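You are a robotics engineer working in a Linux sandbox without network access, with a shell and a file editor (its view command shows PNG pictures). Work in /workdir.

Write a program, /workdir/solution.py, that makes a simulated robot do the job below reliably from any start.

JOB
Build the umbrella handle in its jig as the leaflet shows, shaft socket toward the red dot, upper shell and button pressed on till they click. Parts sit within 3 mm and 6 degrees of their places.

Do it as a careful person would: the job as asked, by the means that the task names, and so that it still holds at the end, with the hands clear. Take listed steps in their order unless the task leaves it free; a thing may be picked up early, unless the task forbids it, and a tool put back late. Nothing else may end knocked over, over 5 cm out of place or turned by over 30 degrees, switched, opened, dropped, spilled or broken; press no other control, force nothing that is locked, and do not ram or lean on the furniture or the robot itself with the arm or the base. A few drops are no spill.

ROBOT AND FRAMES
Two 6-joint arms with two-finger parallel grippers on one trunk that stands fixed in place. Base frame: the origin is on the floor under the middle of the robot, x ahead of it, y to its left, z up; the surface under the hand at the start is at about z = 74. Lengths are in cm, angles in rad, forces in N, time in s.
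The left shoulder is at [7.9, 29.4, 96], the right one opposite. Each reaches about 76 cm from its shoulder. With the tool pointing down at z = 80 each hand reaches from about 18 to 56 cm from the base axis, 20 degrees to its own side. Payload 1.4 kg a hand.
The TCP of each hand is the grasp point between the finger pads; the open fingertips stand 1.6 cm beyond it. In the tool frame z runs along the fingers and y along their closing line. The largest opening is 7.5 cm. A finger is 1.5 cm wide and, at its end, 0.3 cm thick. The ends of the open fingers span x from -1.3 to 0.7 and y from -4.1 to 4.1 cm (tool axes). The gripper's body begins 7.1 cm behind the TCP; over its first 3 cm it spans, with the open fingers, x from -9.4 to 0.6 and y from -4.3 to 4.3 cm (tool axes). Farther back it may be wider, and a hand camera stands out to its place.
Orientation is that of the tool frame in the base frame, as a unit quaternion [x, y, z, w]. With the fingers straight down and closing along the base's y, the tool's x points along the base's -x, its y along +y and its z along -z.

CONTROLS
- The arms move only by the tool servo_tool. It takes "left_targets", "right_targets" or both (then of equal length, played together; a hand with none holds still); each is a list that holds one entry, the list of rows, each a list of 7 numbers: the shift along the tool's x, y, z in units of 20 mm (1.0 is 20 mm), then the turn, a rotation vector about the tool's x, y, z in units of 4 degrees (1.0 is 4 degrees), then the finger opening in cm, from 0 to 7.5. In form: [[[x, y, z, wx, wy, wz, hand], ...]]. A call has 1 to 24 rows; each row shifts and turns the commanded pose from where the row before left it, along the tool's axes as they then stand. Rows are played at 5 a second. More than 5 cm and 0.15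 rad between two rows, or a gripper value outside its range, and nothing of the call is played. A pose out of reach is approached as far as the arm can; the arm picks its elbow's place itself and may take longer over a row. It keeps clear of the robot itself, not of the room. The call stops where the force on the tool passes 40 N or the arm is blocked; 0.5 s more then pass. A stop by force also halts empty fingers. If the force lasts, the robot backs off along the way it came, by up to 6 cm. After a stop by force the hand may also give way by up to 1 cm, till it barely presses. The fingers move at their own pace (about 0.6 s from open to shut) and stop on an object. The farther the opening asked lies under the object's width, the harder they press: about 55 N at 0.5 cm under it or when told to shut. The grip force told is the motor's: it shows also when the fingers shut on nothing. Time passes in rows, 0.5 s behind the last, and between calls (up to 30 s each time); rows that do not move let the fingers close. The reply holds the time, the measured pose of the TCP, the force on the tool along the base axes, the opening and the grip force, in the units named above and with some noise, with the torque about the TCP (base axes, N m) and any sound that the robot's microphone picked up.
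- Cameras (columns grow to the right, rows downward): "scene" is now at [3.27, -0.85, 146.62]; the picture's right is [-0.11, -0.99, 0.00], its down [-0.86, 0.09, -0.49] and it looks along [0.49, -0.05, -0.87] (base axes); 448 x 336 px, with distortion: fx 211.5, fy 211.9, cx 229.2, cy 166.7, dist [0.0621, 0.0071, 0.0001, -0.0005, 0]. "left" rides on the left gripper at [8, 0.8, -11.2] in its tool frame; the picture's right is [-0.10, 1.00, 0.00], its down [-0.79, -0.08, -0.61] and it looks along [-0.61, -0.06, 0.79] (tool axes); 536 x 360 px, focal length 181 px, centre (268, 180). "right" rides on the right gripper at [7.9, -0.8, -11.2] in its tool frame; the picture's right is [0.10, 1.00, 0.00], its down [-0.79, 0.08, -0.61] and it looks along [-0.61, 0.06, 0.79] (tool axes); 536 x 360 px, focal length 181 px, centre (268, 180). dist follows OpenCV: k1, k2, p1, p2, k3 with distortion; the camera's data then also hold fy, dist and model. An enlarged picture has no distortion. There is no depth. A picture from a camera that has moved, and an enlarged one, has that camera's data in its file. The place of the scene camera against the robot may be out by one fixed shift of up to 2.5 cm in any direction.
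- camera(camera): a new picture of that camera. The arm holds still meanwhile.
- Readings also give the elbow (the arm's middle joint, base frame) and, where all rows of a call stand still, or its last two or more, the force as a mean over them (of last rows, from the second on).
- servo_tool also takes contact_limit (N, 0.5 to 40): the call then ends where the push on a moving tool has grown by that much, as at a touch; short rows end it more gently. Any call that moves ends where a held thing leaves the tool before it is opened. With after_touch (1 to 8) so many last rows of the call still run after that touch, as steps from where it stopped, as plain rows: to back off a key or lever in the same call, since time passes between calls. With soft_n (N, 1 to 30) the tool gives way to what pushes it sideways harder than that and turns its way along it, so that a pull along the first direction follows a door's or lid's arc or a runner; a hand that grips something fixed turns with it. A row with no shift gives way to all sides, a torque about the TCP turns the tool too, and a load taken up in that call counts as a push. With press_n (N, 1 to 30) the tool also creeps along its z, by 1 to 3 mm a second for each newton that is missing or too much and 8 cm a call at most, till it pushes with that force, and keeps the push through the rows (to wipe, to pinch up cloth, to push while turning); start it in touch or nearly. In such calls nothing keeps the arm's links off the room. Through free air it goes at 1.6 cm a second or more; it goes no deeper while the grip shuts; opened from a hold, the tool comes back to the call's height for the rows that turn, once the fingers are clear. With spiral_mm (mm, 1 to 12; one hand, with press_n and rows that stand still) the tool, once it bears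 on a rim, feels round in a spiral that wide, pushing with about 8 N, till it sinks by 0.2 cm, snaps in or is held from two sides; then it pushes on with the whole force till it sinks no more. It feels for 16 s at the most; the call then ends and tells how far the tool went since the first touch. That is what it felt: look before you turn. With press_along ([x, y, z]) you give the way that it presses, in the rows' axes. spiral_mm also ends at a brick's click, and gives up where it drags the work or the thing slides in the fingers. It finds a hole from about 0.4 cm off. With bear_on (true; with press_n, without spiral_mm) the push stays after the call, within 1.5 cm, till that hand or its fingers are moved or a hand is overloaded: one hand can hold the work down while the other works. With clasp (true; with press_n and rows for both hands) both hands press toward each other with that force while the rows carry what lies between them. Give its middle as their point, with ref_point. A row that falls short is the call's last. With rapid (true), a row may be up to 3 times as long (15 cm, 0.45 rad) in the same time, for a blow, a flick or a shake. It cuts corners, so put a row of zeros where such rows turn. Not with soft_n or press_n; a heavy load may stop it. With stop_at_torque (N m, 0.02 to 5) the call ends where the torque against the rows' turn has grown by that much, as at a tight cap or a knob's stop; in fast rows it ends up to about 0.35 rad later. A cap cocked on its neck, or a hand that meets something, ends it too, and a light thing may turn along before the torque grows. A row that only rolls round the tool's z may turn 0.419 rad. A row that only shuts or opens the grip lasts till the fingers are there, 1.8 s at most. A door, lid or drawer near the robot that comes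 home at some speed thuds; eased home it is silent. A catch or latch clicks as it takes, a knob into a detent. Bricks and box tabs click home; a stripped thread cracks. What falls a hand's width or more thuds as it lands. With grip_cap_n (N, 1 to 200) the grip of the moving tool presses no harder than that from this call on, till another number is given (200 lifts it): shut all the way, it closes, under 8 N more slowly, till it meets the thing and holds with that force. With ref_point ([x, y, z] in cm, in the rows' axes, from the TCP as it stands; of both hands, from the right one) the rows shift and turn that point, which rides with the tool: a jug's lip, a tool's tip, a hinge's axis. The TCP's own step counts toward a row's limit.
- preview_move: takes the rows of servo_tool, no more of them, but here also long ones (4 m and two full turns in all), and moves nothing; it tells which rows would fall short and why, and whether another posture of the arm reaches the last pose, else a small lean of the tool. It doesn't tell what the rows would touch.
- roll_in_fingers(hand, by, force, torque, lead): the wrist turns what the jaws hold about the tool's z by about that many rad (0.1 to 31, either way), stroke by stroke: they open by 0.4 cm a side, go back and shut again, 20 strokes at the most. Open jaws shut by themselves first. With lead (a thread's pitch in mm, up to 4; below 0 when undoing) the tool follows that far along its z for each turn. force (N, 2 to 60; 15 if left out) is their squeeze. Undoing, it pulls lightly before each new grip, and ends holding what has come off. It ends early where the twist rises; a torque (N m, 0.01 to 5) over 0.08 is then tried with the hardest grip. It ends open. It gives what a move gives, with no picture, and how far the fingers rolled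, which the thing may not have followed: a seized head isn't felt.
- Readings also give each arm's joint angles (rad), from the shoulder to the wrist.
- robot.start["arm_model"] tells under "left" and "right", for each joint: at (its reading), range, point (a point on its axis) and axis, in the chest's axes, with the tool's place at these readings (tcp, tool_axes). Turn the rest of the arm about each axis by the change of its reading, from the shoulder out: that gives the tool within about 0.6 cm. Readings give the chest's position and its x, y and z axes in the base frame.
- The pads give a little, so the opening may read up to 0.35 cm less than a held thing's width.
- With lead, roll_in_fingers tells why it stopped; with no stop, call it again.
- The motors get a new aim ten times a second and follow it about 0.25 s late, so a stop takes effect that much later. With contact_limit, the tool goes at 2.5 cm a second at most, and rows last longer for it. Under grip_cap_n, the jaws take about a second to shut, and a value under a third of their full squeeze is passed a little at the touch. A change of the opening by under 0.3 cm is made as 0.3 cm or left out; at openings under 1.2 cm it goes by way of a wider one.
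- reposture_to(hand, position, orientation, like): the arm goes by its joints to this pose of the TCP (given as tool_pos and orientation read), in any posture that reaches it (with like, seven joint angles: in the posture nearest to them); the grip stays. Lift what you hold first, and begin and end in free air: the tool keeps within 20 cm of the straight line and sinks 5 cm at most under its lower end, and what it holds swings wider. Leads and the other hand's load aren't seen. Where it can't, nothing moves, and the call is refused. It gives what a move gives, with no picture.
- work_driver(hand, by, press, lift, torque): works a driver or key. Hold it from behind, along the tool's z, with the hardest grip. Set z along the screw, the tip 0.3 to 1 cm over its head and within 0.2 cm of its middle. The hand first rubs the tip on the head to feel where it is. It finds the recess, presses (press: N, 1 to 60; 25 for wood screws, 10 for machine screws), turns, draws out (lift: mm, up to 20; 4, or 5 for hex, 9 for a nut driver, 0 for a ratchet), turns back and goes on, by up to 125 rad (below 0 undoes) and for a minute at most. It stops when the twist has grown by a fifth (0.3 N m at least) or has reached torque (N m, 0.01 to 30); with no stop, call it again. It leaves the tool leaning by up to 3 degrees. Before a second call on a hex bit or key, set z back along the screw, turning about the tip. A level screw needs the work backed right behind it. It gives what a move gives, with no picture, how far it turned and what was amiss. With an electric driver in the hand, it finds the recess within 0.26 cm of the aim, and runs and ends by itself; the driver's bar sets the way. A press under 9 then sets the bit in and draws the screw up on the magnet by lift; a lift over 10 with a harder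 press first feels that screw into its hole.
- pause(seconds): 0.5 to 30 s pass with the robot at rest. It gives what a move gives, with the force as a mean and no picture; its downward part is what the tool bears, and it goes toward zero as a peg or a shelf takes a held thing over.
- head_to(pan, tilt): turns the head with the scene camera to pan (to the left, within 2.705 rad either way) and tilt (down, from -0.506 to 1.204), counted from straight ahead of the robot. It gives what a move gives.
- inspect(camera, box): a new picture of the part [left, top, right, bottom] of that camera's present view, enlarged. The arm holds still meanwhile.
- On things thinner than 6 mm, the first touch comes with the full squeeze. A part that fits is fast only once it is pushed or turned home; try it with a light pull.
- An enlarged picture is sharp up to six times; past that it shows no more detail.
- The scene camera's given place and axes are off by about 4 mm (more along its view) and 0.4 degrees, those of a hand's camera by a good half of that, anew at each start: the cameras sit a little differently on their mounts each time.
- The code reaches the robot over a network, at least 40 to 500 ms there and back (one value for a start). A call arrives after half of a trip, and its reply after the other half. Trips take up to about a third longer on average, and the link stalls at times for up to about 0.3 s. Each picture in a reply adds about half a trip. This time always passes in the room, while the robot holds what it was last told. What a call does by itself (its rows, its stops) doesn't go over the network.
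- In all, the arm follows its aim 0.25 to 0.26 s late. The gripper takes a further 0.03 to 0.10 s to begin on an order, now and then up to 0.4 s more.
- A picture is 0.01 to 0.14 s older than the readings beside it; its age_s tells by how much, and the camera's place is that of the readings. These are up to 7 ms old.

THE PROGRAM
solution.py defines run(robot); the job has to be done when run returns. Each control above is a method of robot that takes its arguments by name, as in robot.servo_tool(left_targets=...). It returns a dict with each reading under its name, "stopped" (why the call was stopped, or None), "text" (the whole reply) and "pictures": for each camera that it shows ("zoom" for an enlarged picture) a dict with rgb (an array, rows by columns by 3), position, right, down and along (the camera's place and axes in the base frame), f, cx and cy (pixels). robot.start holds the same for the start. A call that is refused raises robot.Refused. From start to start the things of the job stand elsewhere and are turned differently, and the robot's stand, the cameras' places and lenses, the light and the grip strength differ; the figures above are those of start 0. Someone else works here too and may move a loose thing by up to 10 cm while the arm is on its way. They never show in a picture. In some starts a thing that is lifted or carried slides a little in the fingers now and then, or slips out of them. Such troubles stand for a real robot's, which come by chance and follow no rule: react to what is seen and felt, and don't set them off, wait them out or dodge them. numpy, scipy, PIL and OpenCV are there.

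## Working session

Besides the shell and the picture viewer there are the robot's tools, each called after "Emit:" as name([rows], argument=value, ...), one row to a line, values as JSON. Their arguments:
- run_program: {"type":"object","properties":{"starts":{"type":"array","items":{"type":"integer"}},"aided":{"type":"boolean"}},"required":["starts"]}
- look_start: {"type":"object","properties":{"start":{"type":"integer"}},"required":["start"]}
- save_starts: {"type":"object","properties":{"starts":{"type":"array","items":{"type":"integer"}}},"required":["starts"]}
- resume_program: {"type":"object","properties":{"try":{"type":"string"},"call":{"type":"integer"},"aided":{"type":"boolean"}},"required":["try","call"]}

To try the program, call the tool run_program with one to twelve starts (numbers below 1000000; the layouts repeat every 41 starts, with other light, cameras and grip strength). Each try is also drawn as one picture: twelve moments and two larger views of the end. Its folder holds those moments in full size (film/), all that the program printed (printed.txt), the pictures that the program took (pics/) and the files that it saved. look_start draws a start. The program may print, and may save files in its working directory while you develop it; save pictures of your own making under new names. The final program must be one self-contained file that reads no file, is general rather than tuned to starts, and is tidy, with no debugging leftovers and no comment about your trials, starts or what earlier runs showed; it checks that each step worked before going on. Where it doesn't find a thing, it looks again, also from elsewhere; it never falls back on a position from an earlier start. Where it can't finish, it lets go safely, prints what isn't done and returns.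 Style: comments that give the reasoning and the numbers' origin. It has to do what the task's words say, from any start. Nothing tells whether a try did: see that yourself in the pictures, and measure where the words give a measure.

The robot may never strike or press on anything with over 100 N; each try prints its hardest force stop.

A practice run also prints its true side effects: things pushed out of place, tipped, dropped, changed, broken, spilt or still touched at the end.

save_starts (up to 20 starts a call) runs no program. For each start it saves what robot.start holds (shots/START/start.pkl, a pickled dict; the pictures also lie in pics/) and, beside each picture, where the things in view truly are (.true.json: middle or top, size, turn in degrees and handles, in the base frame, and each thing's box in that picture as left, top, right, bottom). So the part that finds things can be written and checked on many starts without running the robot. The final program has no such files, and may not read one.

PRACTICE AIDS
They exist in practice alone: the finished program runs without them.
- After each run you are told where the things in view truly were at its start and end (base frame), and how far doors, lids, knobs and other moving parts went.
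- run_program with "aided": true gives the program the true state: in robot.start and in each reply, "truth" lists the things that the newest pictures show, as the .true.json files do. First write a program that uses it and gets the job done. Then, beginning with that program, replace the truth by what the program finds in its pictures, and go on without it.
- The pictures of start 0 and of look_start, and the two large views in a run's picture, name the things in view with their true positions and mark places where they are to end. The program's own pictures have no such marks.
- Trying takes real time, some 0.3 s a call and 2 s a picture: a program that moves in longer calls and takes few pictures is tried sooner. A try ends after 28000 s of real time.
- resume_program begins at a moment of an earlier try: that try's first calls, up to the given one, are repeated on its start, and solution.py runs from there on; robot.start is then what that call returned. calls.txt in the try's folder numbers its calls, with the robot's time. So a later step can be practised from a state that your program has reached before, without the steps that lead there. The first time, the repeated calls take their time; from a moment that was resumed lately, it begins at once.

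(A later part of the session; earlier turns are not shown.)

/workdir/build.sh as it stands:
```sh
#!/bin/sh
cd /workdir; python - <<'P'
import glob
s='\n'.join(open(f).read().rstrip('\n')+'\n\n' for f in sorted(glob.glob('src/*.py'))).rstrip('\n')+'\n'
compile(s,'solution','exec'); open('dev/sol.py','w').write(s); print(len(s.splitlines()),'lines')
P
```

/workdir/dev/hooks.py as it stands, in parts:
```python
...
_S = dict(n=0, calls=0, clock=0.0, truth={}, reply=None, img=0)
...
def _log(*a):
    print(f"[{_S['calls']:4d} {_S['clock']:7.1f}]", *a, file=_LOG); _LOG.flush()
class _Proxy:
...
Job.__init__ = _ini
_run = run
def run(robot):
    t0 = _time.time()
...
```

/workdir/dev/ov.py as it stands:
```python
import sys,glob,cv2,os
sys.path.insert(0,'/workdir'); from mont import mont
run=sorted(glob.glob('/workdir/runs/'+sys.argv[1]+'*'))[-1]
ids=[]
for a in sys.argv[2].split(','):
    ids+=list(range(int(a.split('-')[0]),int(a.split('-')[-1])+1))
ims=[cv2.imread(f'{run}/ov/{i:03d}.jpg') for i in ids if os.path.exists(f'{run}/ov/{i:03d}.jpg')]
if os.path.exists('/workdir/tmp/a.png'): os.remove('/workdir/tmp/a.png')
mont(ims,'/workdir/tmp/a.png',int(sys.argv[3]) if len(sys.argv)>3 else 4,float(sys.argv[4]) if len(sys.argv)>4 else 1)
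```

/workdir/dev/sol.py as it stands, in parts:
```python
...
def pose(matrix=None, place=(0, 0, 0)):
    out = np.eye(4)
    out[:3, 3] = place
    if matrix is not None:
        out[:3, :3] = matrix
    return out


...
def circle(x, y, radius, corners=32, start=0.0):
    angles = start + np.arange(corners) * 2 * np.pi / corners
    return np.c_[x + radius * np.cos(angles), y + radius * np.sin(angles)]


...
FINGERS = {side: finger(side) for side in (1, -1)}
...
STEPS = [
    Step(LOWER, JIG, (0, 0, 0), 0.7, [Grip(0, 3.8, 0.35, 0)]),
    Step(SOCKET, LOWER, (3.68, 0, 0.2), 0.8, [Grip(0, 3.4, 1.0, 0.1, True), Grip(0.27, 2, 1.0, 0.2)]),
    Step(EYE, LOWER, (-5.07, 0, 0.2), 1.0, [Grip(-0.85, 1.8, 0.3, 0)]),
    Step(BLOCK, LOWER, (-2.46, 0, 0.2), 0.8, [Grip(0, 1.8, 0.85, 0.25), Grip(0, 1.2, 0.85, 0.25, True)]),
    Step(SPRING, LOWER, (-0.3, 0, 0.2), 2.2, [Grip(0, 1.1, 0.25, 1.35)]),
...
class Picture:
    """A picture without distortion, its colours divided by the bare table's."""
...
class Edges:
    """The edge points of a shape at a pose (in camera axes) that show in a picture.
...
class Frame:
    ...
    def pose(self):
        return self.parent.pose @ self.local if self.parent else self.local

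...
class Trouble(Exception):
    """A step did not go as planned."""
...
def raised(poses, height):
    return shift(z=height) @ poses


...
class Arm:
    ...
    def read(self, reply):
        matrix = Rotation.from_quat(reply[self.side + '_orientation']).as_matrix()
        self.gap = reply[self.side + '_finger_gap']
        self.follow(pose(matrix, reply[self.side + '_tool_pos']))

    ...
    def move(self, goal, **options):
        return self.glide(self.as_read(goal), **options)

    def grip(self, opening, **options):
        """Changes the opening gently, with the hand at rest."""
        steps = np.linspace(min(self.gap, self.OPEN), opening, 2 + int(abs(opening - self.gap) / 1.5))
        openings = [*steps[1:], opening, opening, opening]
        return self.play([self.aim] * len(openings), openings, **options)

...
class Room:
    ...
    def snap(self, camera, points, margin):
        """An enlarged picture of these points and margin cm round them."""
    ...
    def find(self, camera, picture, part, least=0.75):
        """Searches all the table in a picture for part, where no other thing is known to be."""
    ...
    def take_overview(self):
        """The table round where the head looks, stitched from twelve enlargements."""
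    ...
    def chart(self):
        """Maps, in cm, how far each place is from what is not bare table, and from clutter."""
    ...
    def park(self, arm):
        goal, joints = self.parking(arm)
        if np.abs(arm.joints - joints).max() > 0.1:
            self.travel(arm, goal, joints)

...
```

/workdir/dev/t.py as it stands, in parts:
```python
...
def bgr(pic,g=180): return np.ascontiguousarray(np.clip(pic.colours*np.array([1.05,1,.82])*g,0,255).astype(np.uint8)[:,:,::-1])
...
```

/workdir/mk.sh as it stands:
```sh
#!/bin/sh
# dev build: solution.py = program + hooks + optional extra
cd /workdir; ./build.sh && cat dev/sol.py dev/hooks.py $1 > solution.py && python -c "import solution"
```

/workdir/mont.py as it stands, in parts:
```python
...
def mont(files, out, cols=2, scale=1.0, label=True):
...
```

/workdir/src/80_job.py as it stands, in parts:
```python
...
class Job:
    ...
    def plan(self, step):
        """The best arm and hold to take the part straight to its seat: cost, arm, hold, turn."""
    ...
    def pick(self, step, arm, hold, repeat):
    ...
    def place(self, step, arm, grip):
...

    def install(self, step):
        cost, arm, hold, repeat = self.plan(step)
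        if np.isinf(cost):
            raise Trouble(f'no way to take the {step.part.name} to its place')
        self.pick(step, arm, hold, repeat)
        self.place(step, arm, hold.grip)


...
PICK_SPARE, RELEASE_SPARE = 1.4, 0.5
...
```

Emit:
run_program(starts=[6], aided=true)

```text
start 6: the program ran to its end; ended at 181 s after 64 calls; force stops 0; side effects: none; picture: runs/011_start6/film.png
truly, at the start (base frame, cm): blue lower shell middle [48.2, 19.2, 75.2], turned -168.0 degrees; cream shaft socket middle [29.7, 23.6, 75.0], turned 55.0 degrees; white catch middle [21.6, -11.8, 74.5], turned 51.0 degrees; yellow lock block middle [34.0, 13.2, 74.8], turned -83.0 degrees; black strap eye middle [42.5, -8.7, 74.5], turned -35.0 degrees; blue upper shell middle [34.7, 4.6, 75.0], turned -76.0 degrees; red button middle [29.4, -5.2, 74.6], turned -159.0 degrees; blue parts box middle [28.0, -31.0, 76.0], turned -86.0 degrees; yellow parts box middle [38.0, -31.0, 76.0], turned -93.0 degrees; green parts box middle [48.0, -31.0, 76.0], turned -88.0 degrees; leaflet middle [65.6, 0.2, 87.3], turned -90.0 degrees
truly, at the end (base frame, cm): blue lower shell middle [46.9, 25.5, 75.2], turned -173.0 degrees; cream shaft socket middle [29.7, 23.6, 75.0], turned 55.0 degrees; white catch middle [21.6, -11.8, 74.5], turned 51.0 degrees; yellow lock block middle [34.0, 13.2, 74.8], turned -83.0 degrees; black strap eye middle [42.5, -8.7, 74.5], turned -35.0 degrees; blue upper shell middle [34.7, 4.6, 75.0], turned -76.0 degrees; red button middle [29.4, -5.2, 74.6], turned -159.0 degrees; leaflet middle [65.6, 0.2, 87.3], turned -90.0 degrees; small brown carton left bottom flap middle [29.0, -51.5, 74.9], turned to 0.0 degrees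 (shut 90.0, open 0.0); small brown carton front bottom flap middle [28.6, -55.0, 74.2], turned to 0.0 degrees (shut 90.0, open 0.0); small brown carton back bottom flap middle [28.6, -72.0, 75.2], turned to 0.0 degrees (shut 90.0, open 0.0); small brown carton left wall middle [38.0, -51.5, 74.9], turned to 2.0 degrees (shut 90.0, open 0.0); blue parts box middle [28.0, -31.0, 76.0], turned -86.0 degrees; small brown carton middle [38.0, -55.0, 74.2], turned -90.0 degrees; small brown carton back wall middle [38.0, -72.0, 75.2], turned to 178.0 degrees (shut 90.0, open 0.0); yellow parts box middle [38.0, -31.0, 76.0], turned -93.0 degrees
truly, parts that move: small brown carton left wall turns from 90 (shut) to 0 (open) degrees: 2 at the start, 2 to 2 on the way, 2 at the end; small brown carton left bottom flap turns from 90 (shut) to 0 (open) degrees: 0 at the start, 0 to 0 on the way, 0 at the end; small brown carton left top flap turns from 90 (shut) to 0 (open) degrees: 0 at the start, 0 to 0 on the way, 0 at the end; small brown carton front bottom flap turns from 90 (shut) to 0 (open) degrees: 0 at the start, 0 to 0 on the way, 0 at the end; small brown carton back bottom flap turns from 90 (shut) to 0 (open) degrees: 0 at the start, 0 to 0 on the way, 0 at the end; small brown carton back wall turns from 90 (shut) to 0 (open) degrees: 178 at the start, 178 to 178 on the way, 178 at the end; small brown carton front top flap turns from 90 (shut) to 0 (open) degrees: 0 at the start, 0 to 0 on the way, 0 at the end
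EXC Trouble('the lower shell is not where it was')
calls 64 clock 181 real 156 cpu 20
```

```bash
cd /workdir; cat runs/011_start6/log.txt | cut -c1-220 | head -70; python dev/ov.py 011 1-12 4 0.8
```

```text
[   0     0.0] >> survey 
[   0     0.0] >> calibrate left
[   6     7.1] >> calibrate right
[  12    13.9] >> travel left [ 14.3  51.4 101. ]
[  15    27.2] >> travel right [ 14.3 -51.4 101. ]
[  18    42.4] >> take_overview 
[  30    42.4] >> find scene jig
[  30    42.4] << find True
[  30    42.4] #001 scene leaflet      ok  sup 1.00 col 1.00 share 0.53 chi   1.1 d 87 off [ 2.278  2.434 -0.249] [-0.5  0.  -0.2] 
[  30    42.4] >> find scene lower shell
[  30    42.4] << find True
[  30    42.4] >> find scene upper shell
[  30    42.4] << find True
[  30    42.4] >> find scene button
[  30    42.4] << find True
[  30    42.4] >> find scene strap eye
[  30    42.4] << find True
[  30    42.4] >> find scene lock block
[  30    42.4] << find True
[  30    42.4] >> find scene catch
[  30    42.4] << find True
[  30    42.4] >> find scene shaft socket
[  30    42.4] << find True
[  30    42.4] >> find scene spring
[  30    42.4] << find True
[  30    42.4] >> learn_arm left
[  30    42.4] >> travel left [42.7 13.3 92.9]
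[  34    69.8] #002 left  jig          ok  sup 0.90 col 0.95 share 1.00 chi   3.7 d 28 off [ 1.066  0.897 -0.059] [-1.4 -1.5  2.4] 
[  34    69.8] >> travel left [33.6  3.1 85.4]
[  37    79.8] #003 left  jig          ok  sup 0.88 col 0.95 share 0.81 chi   8.2 d 22 off [-1.15   0.957 -0.243] [-1.1  2.1  0.4] 
[  37    79.8] >> travel left [40.3 14.4 83.2]
[  41    93.0] #004 left  jig          ok  sup 0.85 col 0.92 share 0.94 chi   3.1 d 21 off [-0.116  0.6   -0.058] [-0.7 -0.2  0.3] 
[  41    93.0] >> travel left [ 14.3  51.4 101. ]
[  44   107.6] >> learn_arm right
[  44   107.6] >> travel right [36.6  7.3 92.5]
[  49   125.7] #005 right jig          ok  sup 0.92 col 0.96 share 0.94 chi   1.4 d 27 off [ 0.351 -0.053 -0.322] [-0.1 -1.8  2.1] 
[  49   125.7] >> travel right [45.9 -2.7 86.2]
[  52   136.1] #006 right jig          ok  sup 0.78 col 0.95 share 1.00 chi   1.6 d 22 off [-0.305  0.239  0.26 ] [-0.5  0.2  0. ] 
[  52   136.1] >> travel right [37.6  4.2 85.4]
[  55   146.0] #007 right jig          ok  sup 0.79 col 0.96 share 0.83 chi   1.8 d 20 off [-0.026  0.071 -0.25 ] [-0.4 -0.3  0.2] 
[  55   146.0] >> travel right [ 14.3 -51.4 101. ]
[  59   164.5] >> install lower shell
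[  59   164.5] >> plan lower shell
[  59   164.5] >> pick lower shell left w3.8 pitch 5 [0. 0. 0.]
[  59   164.5] >> travel left [48.7 19.3 79.9]
[  64   180.7] #008 left  lower shell  BAD sup 0.01 col 0.04 share 1.00 chi   0.2 d 18 off [-0.172  0.055  0.158] [0.1 0.3 0. ] 
[  64   180.7] << TROUBLE in pick the lower shell is not where it was
[  64   180.7] << TROUBLE in install the lower shell is not where it was
[  64   180.7] Traceback (most recent call last):
  File "solution.py", line 1721, in run
    try: _run(_Proxy(robot))
         ~~~~^^^^^^^^^^^^^^^
  File "solution.py", line 1618, in run
    job.install(step)
    ~~~~~~~~~~~^^^^^^
  File "solution.py", line 1686, in g
    try: r = f(*a, **k)
             ~^^^^^^^^^
  File "solution.py", line 1605, in install
    self.pick(step, arm, hold, repeat)
    ~~~~~~~~~^^^^^^^^^^^^^^^^^^^^^^^^^
  File "solution.py", line 1686, in g
    try: r = f(*a, **k)
             ~^^^^^^^^^
  File "solution.py", line 1514, in pick
    raise Trouble(f'the {step.part.name} is not where it was')
<run_path>.Trouble: the lower shell is not where it was
```

View /workdir/tmp/a.png

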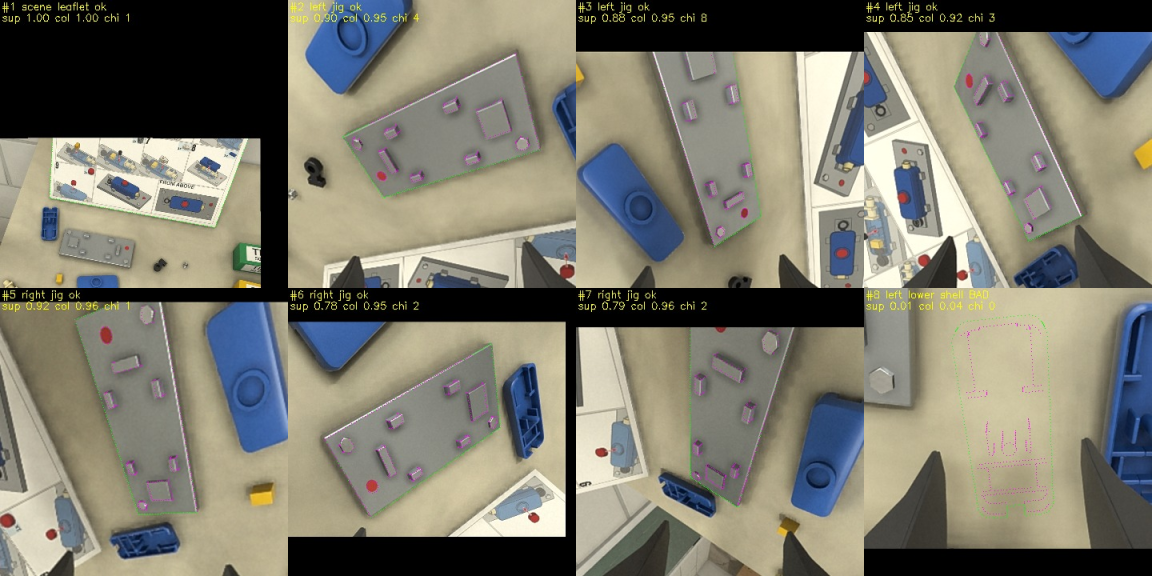

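```bash
cd /workdir; python - <<'E'
import re
p='src/80_job.py'; s=open(p).read()
s=s.replace('''    def install(self, step):
        cost, arm, hold, repeat = self.plan(step)
        if np.isinf(cost):
            raise Trouble(f'no way to take the {step.part.name} to its place')
        self.pick(step, arm, hold, repeat)
        self.place(step, arm, hold.grip)
''','''    def find_again(self, part, arm):
        room, thing = self.room, self.things[part]
        around = thing.pose[:3, 3] + np.c_[circle(0, 0, 10, 8), np.zeros(8)]
        thing.seen = False
        picture = room.snap(arm.camera, around, part.radius)
        if picture is not None and room.find(arm.camera, picture, part):
            return
        for each in self.arms:
            room.park(each)
        room.take_overview()
        if not room.find(room.scene, room.overview, part):
            raise Trouble(f'the {part.name} is not in sight')
        room.chart()

    def install(self, step):
        for attempt in range(3):
            cost, arm, hold, repeat = self.plan(step)
            if np.isinf(cost):
                raise Trouble(f'no way to take the {step.part.name} to its place')
            try:
                self.pick(step, arm, hold, repeat)
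                break
            except Trouble:
                arm.grip(hold.grip.width + PICK_SPARE)
                arm.move(raised(arm.pose, 4.0))
                self.find_again(step.part, arm)
        self.place(step, arm, hold.grip)
''')
open(p,'w').write(s)
p='dev/hooks.py'; s=open(p).read()
s=s.replace('''_run = run
''','''def _named():
    d = {k: v for k, v in globals().items() if isinstance(v, (Shape, type)) and not k.startswith('_') and k != 'Rotation'}
    d.update({f'F{k}': v for k, v in FINGERS.items()}); d.update({f'S{i}': v for i, v in enumerate(STEPS)})
    d.update({f'G{i}_{j}': g for i, v in enumerate(STEPS) for j, g in enumerate(v.grips)})
    d['robot'] = _S['proxy']; return d
def _checkpoint(job, tag):
    ids = {id(v): k for k, v in _named().items()}
    class P(_pk.Pickler):
        def persistent_id(s, o): return ids.get(id(o))
    if job.room.overview is not None: job.room.overview.cache = {}
    with open(f"ck_{tag}_{_S['calls']}.pkl", 'wb') as f: P(f).dump((job, _S['calls'], _S['img']))
    _log('CHECKPOINT', tag, _S['calls'])
def _restore(path):
    d = _named()
    class U(_pk.Unpickler):
        def persistent_load(s, k): return d[k]
    job, _S['calls'], _S['img'] = U(open(path, 'rb')).load(); _S['job'] = job; return job
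_install = Job.install
def _inst(self, step):
    _checkpoint(self, STEPS.index(step)); return _install(self, step)
Job.install = _inst
_run = run
''').replace('''    try: _run(_Proxy(robot))
''','''    _S['proxy'] = _Proxy(robot)
    try: globals().get('_custom', _run)(_S['proxy'])
''')
open(p,'w').write(s)
E
./mk.sh; head -c 600 runs/011_start6/calls.txt; tail -n 2 runs/011_start6/calls.txt | cut -c1-200
```

```text
1639 lines
1 2.4 s servo_tool
2 2.5 s inspect
3 4.6 s servo_tool
4 4.7 s inspect
5 7.1 s servo_tool
6 7.2 s inspect
7 9.8 s servo_tool
8 9.9 s inspect
9 11.9 s servo_tool
10 12.0 s inspect
11 13.9 s servo_tool
12 14.0 s inspect
13 19.6 s servo_tool
14 25.0 s servo_tool
15 27.2 s servo_tool
16 32.6 s servo_tool
17 38.0 s servo_tool
18 42.4 s servo_tool
19 42.5 s inspect
20 42.7 s inspect
21 42.8 s inspect
22 42.9 s inspect
23 43.1 s inspect
24 43.2 s inspect
25 43.3 s inspect
26 43.5 s inspect
27 43.6 s inspect
28 43.7 s inspect
29 43.9 s inspect
30 44.0 s inspect
31 62.8 s servo_tool
32 68.2 s servo_tool63 180.7 s servo_tool
64 180.8 s inspect
```

Emit:
run_program(starts=[6], aided=true)

```text
start 6: the program ran to its end; ended at 368 s after 168 calls; force stops 0; side effects: uh low is still touched; picture: runs/012_start6/film.png
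truly, at the start (base frame, cm): blue lower shell middle [48.2, 19.2, 75.2], turned -168.0 degrees; cream shaft socket middle [29.7, 23.6, 75.0], turned 55.0 degrees; white catch middle [21.6, -11.8, 74.5], turned 51.0 degrees; yellow lock block middle [34.0, 13.2, 74.8], turned -83.0 degrees; black strap eye middle [42.5, -8.7, 74.5], turned -35.0 degrees; blue upper shell middle [34.7, 4.6, 75.0], turned -76.0 degrees; red button middle [29.4, -5.2, 74.6], turned -159.0 degrees; blue parts box middle [28.0, -31.0, 76.0], turned -86.0 degrees; yellow parts box middle [38.0, -31.0, 76.0], turned -93.0 degrees; green parts box middle [48.0, -31.0, 76.0], turned -88.0 degrees; leaflet middle [65.6, 0.2, 87.3], turned -90.0 degrees
truly, at the end (base frame, cm): blue lower shell middle [43.9, 6.6, 76.5], turned -90.0 degrees; cream shaft socket middle [29.7, 23.6, 75.0], turned 55.0 degrees; white catch middle [21.6, -11.8, 74.5], turned 51.0 degrees; yellow lock block middle [34.0, 13.2, 74.8], turned -83.0 degrees; black strap eye middle [42.5, -8.7, 74.5], turned -35.0 degrees; blue upper shell middle [34.7, 4.6, 75.0], turned -76.0 degrees; red button middle [29.4, -5.2, 74.6], turned -159.0 degrees; leaflet middle [65.6, 0.2, 87.3], turned -90.0 degrees; green parts box middle [48.0, -31.0, 76.0], turned -88.0 degrees; yellow parts box middle [38.0, -31.0, 76.0], turned -93.0 degrees; blue parts box middle [28.0, -31.0, 76.0], turned -86.0 degrees
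truly, parts that move: small brown carton left wall turns from 90 (shut) to 0 (open) degrees: 2 at the start, 2 to 2 on the way, 2 at the end; small brown carton left bottom flap turns from 90 (shut) to 0 (open) degrees: 0 at the start, 0 to 0 on the way, 0 at the end; small brown carton left top flap turns from 90 (shut) to 0 (open) degrees: 0 at the start, 0 to 0 on the way, 0 at the end; small brown carton front bottom flap turns from 90 (shut) to 0 (open) degrees: 0 at the start, 0 to 0 on the way, 0 at the end; small brown carton back bottom flap turns from 90 (shut) to 0 (open) degrees: 0 at the start, 0 to 0 on the way, 0 at the end; small brown carton back wall turns from 90 (shut) to 0 (open) degrees: 178 at the start, 178 to 178 on the way, 178 at the end; small brown carton front top flap turns from 90 (shut) to 0 (open) degrees: 0 at the start, 0 to 0 on the way, 0 at the end
EXC Trouble('the lower shell does not go in')
calls 168 clock 368 real 603 cpu 32
```

```bash
cd /workdir; sed -n '/install lower/,$p' runs/012_start6/log.txt | cut -c1-200 | head -100; python dev/ov.py 012 9-28 5 0.75
```

```text
[  59   164.3] >> install lower shell
[  59   164.3] >> plan lower shell
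[  59   164.3] >> pick lower shell left w3.8 pitch 5 [0. 0. 0.]
[  59   164.3] >> travel left [48.7 19.3 79.9]
[  64   180.5] #008 left  lower shell  ok  sup 0.88 col 0.92 share 1.00 chi   0.7 d 18 off [-0.178  0.159  0.321] [0.2 0.3 0.2] 
[  65   182.7]     glide left [48.92 19.27 78.53] read-aim [0.13 0.08 0.14] F [1.04, -0.34, 0.02] gap 5.19 
[  66   182.7] #009 left  lower shell  ok  sup 0.86 col 0.89 share 1.00 chi   0.8 d 17 off [-0.047  0.006  0.039] [ 0.  -0.1  0. ] 
[  67   185.4]     glide left [49.02 19.2  76.44] read-aim [0.18 0.01 0.38] F [0.15, 0.14, 0.78] gap 5.19 
[  68   185.4] #010 left  lower shell  ok  sup 0.87 col 0.85 share 1.00 chi   0.5 d 15 off [-0.01  -0.046 -0.001] [ 0.  -0.1  0. ] 
[  69   187.1]     glide left [48.91 19.15 75.98] read-aim [0.17 0.02 0.33] F [1.07, -0.12, 0.37] gap 5.19 
[  70   188.5]     glide left [48.88 19.18 75.88] read-aim [0.19 0.02 0.29] F [1.28, 0.21, 0.34] gap 5.19 
[  71   188.5] #011 left  lower shell  ok  sup 0.84 col 0.81 share 1.00 chi   0.7 d 15 off [-0.022  0.027  0.015] [ 0. -0. -0.] 
[  72   190.9]     servo_tool left {'grip_cap_n': 30}   [] pos [48.23, 19.31, 76.07] F [-2.24, 0.41, 0.42] gap 3.75 26.4
[  73   193.1]     glide left [48.68 19.22 77.14] read-aim [-0.14  0.01 -0.61] F [-0.52, 0.19, -0.91] gap 3.75 
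[  74   193.1] #012 left  lower shell  ok  sup 0.85 col 0.78 share 0.93 chi   0.2 d 15 off [0.008 0.002 0.018] [ 0.1 -0.4  0.1] 
[  74   193.1] >> place lower shell left
[  74   193.1] >> travel left [44.4  6.4 79.5]
[  77   210.1] >> post_observer left lower shell
[  77   210.1] >> travel right [29.5 12.4 82.5]
[  77   210.1] >> travel left [ 14.3  51.4 101. ]
[  83   241.2] >> travel right [29.5 12.4 82.5]
[  87   261.6]     servo_tool right {}   ["right hand out of reach, approached as far as the arm can: row 17 (row 17: the arm would meet the robot's body; short by 0.4 cm and 0.0 rad)"] pos [30.56, 11
[  88   261.6] #013 left  jig          BAD sup 0.00 col 0.00 share 0.00 chi   0.0 d 18 off [0. 0. 0.] [0. 0. 0.] 
[  89   261.6] #014 right jig          ok  sup 0.90 col 0.35 share 1.00 chi   3.8 d 25 off [-0.221  0.193  0.3  ] [-0.2  0.1  0.1] 
[  90   261.6] #015 left  jig          BAD sup 0.00 col 0.00 share 0.00 chi   0.0 d 18 off [0. 0. 0.] [0. 0. 0.] 
[  90   261.6] #016 left  lower shell  ok  sup 0.90 col 0.78 share 0.90 chi   0.2 d 15 off [-0.011 -0.014 -0.   ] [ 0.1 -0.3 -0.1] 
[  91   261.6] #017 right jig          ok  sup 0.94 col 0.68 share 1.00 chi   0.3 d 25 off [-0.002 -0.009 -0.004] [-0. -0. -0.] 
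[  91   261.6] #018 right lower shell  BAD sup 0.00 col 0.00 share 0.00 chi   0.0 d 11 off [0. 0. 0.] [0. 0. 0.] 
[  98   297.5]     glide left [44.69  6.46 78.41] read-aim [0.22 0.04 0.43] F [-1.96, 1.19, 0.16] gap 3.75 rel [0.154 0.103 1.677] [ 0.3 -0.3 -0.2]
[  99   297.5] #019 left  jig          ok  sup 0.92 col 0.60 share 0.25 chi   1.6 d 16 off [-0.149 -0.024  0.037] [-0.1  0.  -0.1] 
[  99   297.5] #020 left  lower shell  BAD sup 0.58 col 0.65 share 0.93 chi   0.3 d 15 off [-0.006  0.004 -0.013] [-0.2  0.2 -0. ] 
[ 100   297.5] #021 right jig          BAD sup 0.75 col 0.21 share 0.27 chi   3.4 d 25 off [0.002 0.039 0.008] [-0.1  0.  -0. ] 
[ 100   297.5] #022 right lower shell  ok  sup 0.68 col 0.67 share 0.54 chi   2.6 d 25 off [ 0.035 -0.003  0.071] [-0.3  0.2 -0.1] 
[ 101   300.1]     glide left [44.79  6.37 77.95] read-aim [ 0.29 -0.12  0.6 ] F [0.08, 0.19, 0.76] gap 3.75 rel [0.26  0.212 1.278] [ 0.2 -0.2 -0.1]
[ 102   301.5]     glide left [44.62  6.45 77.65] read-aim [ 0.28 -0.25  0.57] F [0.67, -0.44, -0.11] gap 3.75 rel [0.175 0.034 0.98 ] [ 0.2 -0.2 -0.1]
[ 103   302.9]     glide left [44.73  6.51 77.61] read-aim [ 0.42 -0.33  0.54] F [1.65, -0.85, 0.22] gap 3.75 rel [0.118 0.149 0.931] [ 0.3 -0.3 -0. ]
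[ 104   304.3]     glide left [44.76  6.52 77.5 ] read-aim [ 0.57 -0.41  0.42] F [1.67, -0.61, -0.14] gap 3.75 rel [0.116 0.189 0.827] [ 0.7 -0.6 -0. ]
[ 105   305.7]     glide left [44.75  6.54 77.49] read-aim [ 0.71 -0.49  0.31] F [2.66, -1.03, -0.22] gap 3.75 rel [0.107 0.182 0.818] [ 0.8 -0.7 -0.1]
[ 106   307.1]     glide left [44.69  6.62 77.58] read-aim [ 0.8  -0.5   0.28] F [3.18, -1.37, -1.01] gap 3.75 rel [0.026 0.138 0.908] [ 1.2 -0.8 -0. ]
[ 107   308.5]     glide left [44.67  6.63 77.62] read-aim [ 0.89 -0.51  0.28] F [2.54, -1.07, -0.92] gap 3.75 rel [0.018 0.126 0.943] [ 1.4 -0.9  0. ]
[ 108   309.9]     glide left [44.65  6.6  77.67] read-aim [ 0.97 -0.55  0.32] F [2.64, -1.29, -0.84] gap 3.75 rel [0.05  0.108 0.996] [ 1.5 -0.9  0. ]
[ 109   309.9] #023 left  jig          ok  sup 0.85 col 0.61 share 0.27 chi   3.8 d 16 off [-0.157  0.005 -0.004] [-0.1  0.1  0.1] 
[ 109   309.9] #024 left  lower shell  BAD sup 0.56 col 0.60 share 0.93 chi   0.3 d 15 off [-0.007  0.006 -0.003] [ 0.  0. -0.] 
[ 110   309.9] #025 right jig          BAD sup 0.73 col 0.20 share 0.25 chi   2.6 d 25 off [-0.003  0.025  0.011] [-0.1 -0.  -0. ] 
[ 110   309.9] #026 right lower shell  ok  sup 0.73 col 0.69 share 0.56 chi   0.5 d 25 off [ 0.017 -0.008  0.008] [ 0.  0. -0.] 
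[ 110   309.9] >> insert lower shell left
[ 111   312.1]     glide left [44.66  6.5  77.66] read-aim [ 0.94 -0.58  0.49] F [2.08, -0.98, -0.45] gap 3.75 rel [0.133 0.116 0.98 ] [ 1.7 -1.  -0.1]
[ 112   313.4]     glide left [44.69  6.52 77.55] read-aim [ 1.04 -0.64  0.58] F [2.05, -0.83, 0.52] gap 3.75 rel [0.113 0.149 0.87 ] [ 1.8 -1.1 -0.1]
[ 113   314.6]     glide left [44.67  6.58 77.44] read-aim [ 1.11 -0.66  0.66] F [2.66, -0.61, 0.45] gap 3.75 rel [0.061 0.138 0.755] [ 2.1 -1.2 -0.1]
[ 114   315.8]     glide left [44.67  6.65 77.33] read-aim [ 1.19 -0.63  0.75] F [1.52, -0.72, 0.39] gap 3.75 rel [-0.012  0.139  0.645] [ 2.1 -1.2 -0.1]
[ 115   316.9]     glide left [44.64  6.62 77.33] read-aim [ 1.25 -0.65  0.75] F [2.75, -1.07, -0.26] gap 3.75 rel [0.018 0.109 0.645] [ 2.1 -1.2 -0.1]
[ 116   316.9] #027 left  jig          ok  sup 0.90 col 0.60 share 0.29 chi   0.6 d 15 off [-0.034  0.01   0.001] [-0.  0. -0.] 
[ 116   316.9] #028 left  lower shell  BAD sup 0.55 col 0.60 share 0.93 chi   0.3 d 15 off [-0.006  0.006 -0.006] [-0. -0. -0.] 
[ 117   316.9] #029 right jig          BAD sup 0.77 col 0.21 share 0.24 chi   3.1 d 25 off [-0.005  0.03   0.01 ] [-0.1 -0.  -0. ] 
[ 117   316.9] #030 right lower shell  ok  sup 0.82 col 0.68 share 0.55 chi   0.4 d 25 off [-0.005 -0.009  0.011] [-0.1  0.   0.1] 
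[ 118   319.2]     glide left [44.63  6.59 77.33] read-aim [ 1.21 -0.65  0.75] F [2.17, -0.98, -0.09] gap 3.75 rel [0.044 0.096 0.65 ] [ 2.  -1.2 -0. ]
[ 119   320.4]     glide left [44.64  6.61 77.2 ] read-aim [ 1.28 -0.66  0.62] F [2.5, -0.92, -0.54] gap 3.75 rel [0.024 0.109 0.521] [ 2.1 -1.3 -0. ]
[ 120   321.6]     glide left [44.59  6.62 77.12] read-aim [ 1.29 -0.66  0.73] F [2.79, -1.13, -0.19] gap 3.75 rel [0.013 0.067 0.437] [ 2.3 -1.4 -0. ]
[ 121   322.9]     glide left [44.59  6.62 77.12] read-aim [ 1.33 -0.67  0.73] F [2.77, -0.73, -0.77] gap 3.75 rel [0.013 0.067 0.437] [ 2.3 -1.4 -0. ]
[ 122   322.9] #031 left  jig          ok  sup 0.85 col 0.59 share 0.29 chi   0.3 d 15 off [ 0.004 -0.023 -0.025] [-0.  0. -0.] 
[ 122   322.9] #032 left  lower shell  BAD sup 0.55 col 0.59 share 0.93 chi   0.5 d 15 off [-0.007  0.007 -0.003] [ 0. -0. -0.] 
[ 123   322.9] #033 right jig          BAD sup 0.78 col 0.19 share 0.23 chi   0.6 d 25 off [0.008 0.    0.011] [-0. -0.  0.] 
[ 123   322.9] #034 right lower shell  ok  sup 0.76 col 0.65 share 0.54 chi   0.6 d 25 off [ 0.011  0.    -0.017] [-0. -0. -0.] 
[ 124   325.1]     glide left [44.64  6.63 77.11] read-aim [ 1.33 -0.66  0.9 ] F [1.42, -0.36, 1.46] gap 3.75 rel [0.005 0.109 0.426] [ 2.3 -1.3  0. ]
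[ 125   326.3]     glide left [44.64  6.63 77.11] read-aim [ 1.39 -0.66  0.9 ] F [1.36, -0.28, 1.07] gap 3.75 rel [0.005 0.109 0.426] [ 2.3 -1.3  0. ]
[ 126   327.5]     glide left [44.61  6.61 77.11] read-aim [ 1.43 -0.68  0.9 ] F [2.53, -0.47, 1.58] gap 3.75 rel [0.026 0.081 0.427] [ 2.4 -1.4 -0.1]
[ 127   328.7]     glide left [44.62  6.65 77.13] read-aim [ 1.49 -0.67  0.91] F [3.05, -1.02, 1.03] gap 3.75 rel [-0.003  0.095  0.439] [ 2.5 -1.5 -0.1]
[ 128   328.7] #035 left  jig          ok  sup 0.87 col 0.58 share 0.29 chi   0.4 d 15 off [-0.015  0.014 -0.012] [-0.  0.  0.] 
[ 128   328.7] #036 left  lower shell  BAD sup 0.55 col 0.60 share 0.93 chi   0.4 d 15 off [-0.007  0.007 -0.005] [ 0. -0. -0.] 
[ 129   328.7] #037 right jig          BAD sup 0.73 col 0.20 share 0.24 chi   0.9 d 25 off [0.    0.004 0.014] [-0.1 -0.   0. ] 
[ 129   328.7] #038 right lower shell  ok  sup 0.78 col 0.66 share 0.54 chi   0.2 d 25 off [ 0.003 -0.001 -0.003] [-0.  0.  0.] 
[ 130   330.9]     glide left [44.61  6.64 77.14] read-aim [ 1.46 -0.64  0.91] F [2.48, -0.7, 0.75] gap 3.75 rel [-0.003  0.08   0.449] [ 2.5 -1.5 -0.1]
[ 131   332.1]     glide left [44.61  6.64 77.14] read-aim [ 1.51 -0.64  0.91] F [2.22, -0.91, 0.97] gap 3.75 rel [-0.003  0.08   0.449] [ 2.5 -1.5 -0.1]
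[ 132   333.3]     glide left [44.59  6.63 77.14] read-aim [ 1.54 -0.64  0.91] F [3.19, -0.99, 0.74] gap 3.75 rel [0.006 0.065 0.453] [ 2.6 -1.5 -0.1]
[ 133   334.5]     glide left [44.59  6.63 77.15] read-aim [ 1.58 -0.65  0.92] F [2.34, -1.17, 0.82] gap 3.75 rel [0.006 0.065 0.463] [ 2.6 -1.5 -0.1]
[ 134   334.5] #039 left  jig          ok  sup 0.86 col 0.60 share 0.29 chi   0.8 d 15 off [ 0.022 -0.029  0.009] [-0.  -0.  -0.1] 
[ 134   334.5] #040 left  lower shell  BAD sup 0.55 col 0.60 share 0.93 chi   0.4 d 15 off [-0.007  0.007 -0.003] [ 0. -0. -0.] 
[ 135   334.5] #041 right jig          BAD sup 0.74 col 0.20 share 0.24 chi   0.9 d 25 off [0.001 0.006 0.012] [-0.1 -0.   0. ] 
[ 135   334.5] #042 right lower shell  ok  sup 0.81 col 0.65 share 0.54 chi   0.9 d 25 off [ 0.001 -0.005 -0.014] [-0.  0.  0.] 
[ 136   336.6]     glide left [44.62  6.66 77.13] read-aim [ 1.55 -0.62  0.92] F [2.54, -1.05, 0.54] gap 3.75 rel [-0.021  0.092  0.443] [ 2.6 -1.5 -0. ]
[ 137   337.9]     glide left [44.58  6.64 77.16] read-aim [ 1.57 -0.63  0.94] F [2.8, -0.93, 0.8] gap 3.75 rel [-0.001  0.06   0.469] [ 2.9 -1.6  0. ]
[ 138   339.0]     glide left [44.57  6.63 77.16] read-aim [ 1.59 -0.64  0.94] F [3.24, -0.86, 1.01] gap 3.75 rel [0.005 0.047 0.466] [ 2.8 -1.5 -0.1]
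[ 139   340.2]     glide left [44.57  6.63 77.16] read-aim [ 1.62 -0.64  0.94] F [3.23, -1.03, 0.48] gap 3.75 rel [0.005 0.047 0.466] [ 2.8 -1.5 -0.1]
[ 140   340.2] #043 left  jig          ok  sup 0.88 col 0.58 share 0.29 chi   0.8 d 15 off [ 0.02  -0.047 -0.011] [-0.1  0.  -0.1] 
[ 140   340.2] #044 left  lower shell  BAD sup 0.56 col 0.60 share 0.93 chi   0.3 d 15 off [-0.006  0.006 -0.003] [-0. -0. -0.] 
[ 141   340.2] #045 right jig          BAD sup 0.73 col 0.20 share 0.24 chi   1.2 d 25 off [-0.001  0.006  0.014] [-0.1 -0.   0. ] 
[ 141   340.2] #046 right lower shell  ok  sup 0.81 col 0.65 share 0.53 chi   0.3 d 25 off [ 0.002 -0.002 -0.007] [-0.  0.  0.] 
[ 142   342.4]     glide left [44.6   6.63 77.17] read-aim [ 1.59 -0.63  0.94] F [1.9, -0.2, 0.51] gap 3.75 rel [-0.     0.081  0.473] [ 2.8 -1.5 -0. ]
[ 143   343.6]     glide left [44.6   6.63 77.17] read-aim [ 1.63 -0.63  0.94] F [2.29, -0.62, 0.6] gap 3.75 rel [-0.     0.081  0.473] [ 2.8 -1.5 -0. ]
[ 144   344.8]     glide left [44.58  6.64 77.18] read-aim [ 1.66 -0.62  0.95] F [3.53, -0.61, 0.2] gap 3.75 rel [-0.008  0.065  0.487] [ 3.  -1.6 -0. ]
[ 145   346.0]     glide left [44.58  6.64 77.18] read-aim [ 1.7  -0.62  0.95] F [3.16, -0.47, 0.35] gap 3.75 rel [-0.008  0.065  0.487] [ 3.  -1.6 -0. ]
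[ 146   346.0] #047 left  jig          ok  sup 0.88 col 0.58 share 0.29 chi   0.3 d 15 off [ 0.009 -0.028 -0.017] [-0.1  0.  -0. ] 
[ 146   346.0] #048 left  lower shell  BAD sup 0.55 col 0.60 share 0.93 chi   0.3 d 15 off [-0.006  0.006 -0.002] [-0. -0. -0.] 
[ 147   346.0] #049 right jig          BAD sup 0.73 col 0.20 share 0.24 chi   1.5 d 25 off [-0.005  0.005  0.016] [-0.1 -0.  -0. ] 
[ 147   346.0] #050 right lower shell  ok  sup 0.78 col 0.65 share 0.53 chi   0.2 d 25 off [ 0.003 -0.001 -0.003] [-0.  0. -0.] 
[ 148   348.2]     glide left [44.61  6.65 77.2 ] read-aim [ 1.68 -0.59  0.95] F [2.99, -0.56, 0.73] gap 3.75 rel [-0.02   0.09   0.501] [ 3.  -1.6  0. ]
[ 149   349.4]     glide left [44.61  6.65 77.2 ] read-aim [ 1.73 -0.58  0.95] F [3.2, -0.44, 0.43] gap 3.75 rel [-0.02   0.09   0.501] [ 3.  -1.6  0. ]
[ 150   350.6]     glide left [44.6   6.64 77.2 ] read-aim [ 1.77 -0.57  0.95] F [3.24, -0.05, 0.51] gap 3.75 rel [-0.009  0.08   0.501] [ 3.  -1.6  0.1]
[ 151   351.8]     glide left [44.6   6.64 77.2 ] read-aim [ 1.82 -0.57  0.95] F [3.17, -0.14, 0.26] gap 3.75 rel [-0.009  0.08   0.501] [ 3.  -1.6  0.1]
[ 152   351.8] #051 left  jig          ok  sup 0.88 col 0.58 share 0.29 chi   0.2 d 15 off [ 0.007 -0.022 -0.008] [-0.  0. -0.] 
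```

View /workdir/tmp/a.png

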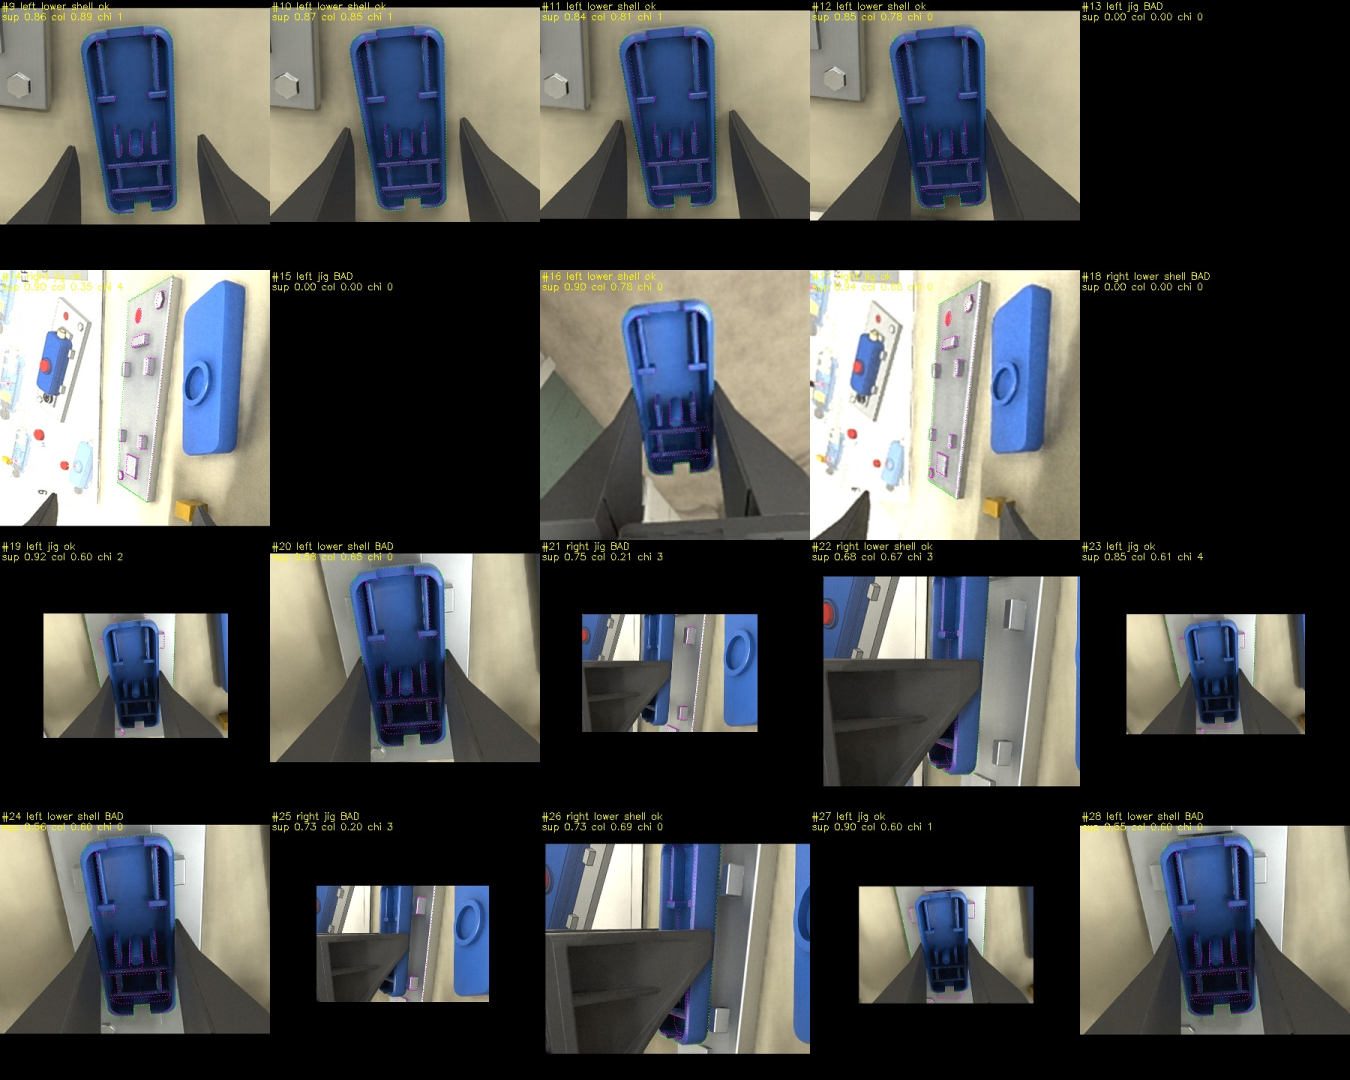

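```bash
cd /workdir; cat > dev/big.py <<'E'
from t import *
import sol
def shape(n): return FINGERS[n] if isinstance(n,int) else getattr(sol,n)
def load(run,i):
    run=sorted(glob.glob('/workdir/runs/'+run+'*'))[-1]
    D=pickle.load(open(f'{run}/ov/{i:03d}.pkl','rb')); D['pic']=Picture(np.float32(D['col']),D['f'],D['c'])
    D['shape']=shape(D['part']); D['oth']=[(shape(n),w) for n,w in D['others']]; return D
def draw(D,s=1.5,T=None,allb=True,gain=180,gamma=1):
    im=bgr(D['pic'],gain)
    if gamma!=1: im=np.uint8(255*(im/255)**gamma)
    im=cv2.resize(im,None,fx=s,fy=s,interpolation=cv2.INTER_CUBIC)
    bodies=[(D['shape'],D['fit'] if T is None else T)]+D['oth']
    for k,(sh,w) in enumerate(bodies if allb else bodies[:1]):
        e=Edges(D['pic'],sh,w,[b for b in bodies if b[1] is not w])
        for (u,v) in (e.pixels+0.5)*s-0.5: cv2.circle(im,(int(round(u)),int(round(v))),1 if k==0 else 0,(0,255,0) if k==0 else (0,0,255),-1)
    return im
if __name__=='__main__':
    ims=[draw(load(sys.argv[1],int(i)),float(sys.argv[4]) if len(sys.argv)>4 else 1.5) for i in sys.argv[2].split(',')]
    if os.path.exists('/workdir/tmp/a.png'): os.remove('/workdir/tmp/a.png')
    mont(ims,'/workdir/tmp/a.png',int(sys.argv[3]) if len(sys.argv)>3 else 2)
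E
cd dev; python big.py 012 25,23,49,47 2 1.5
```

```text
(no output)
```

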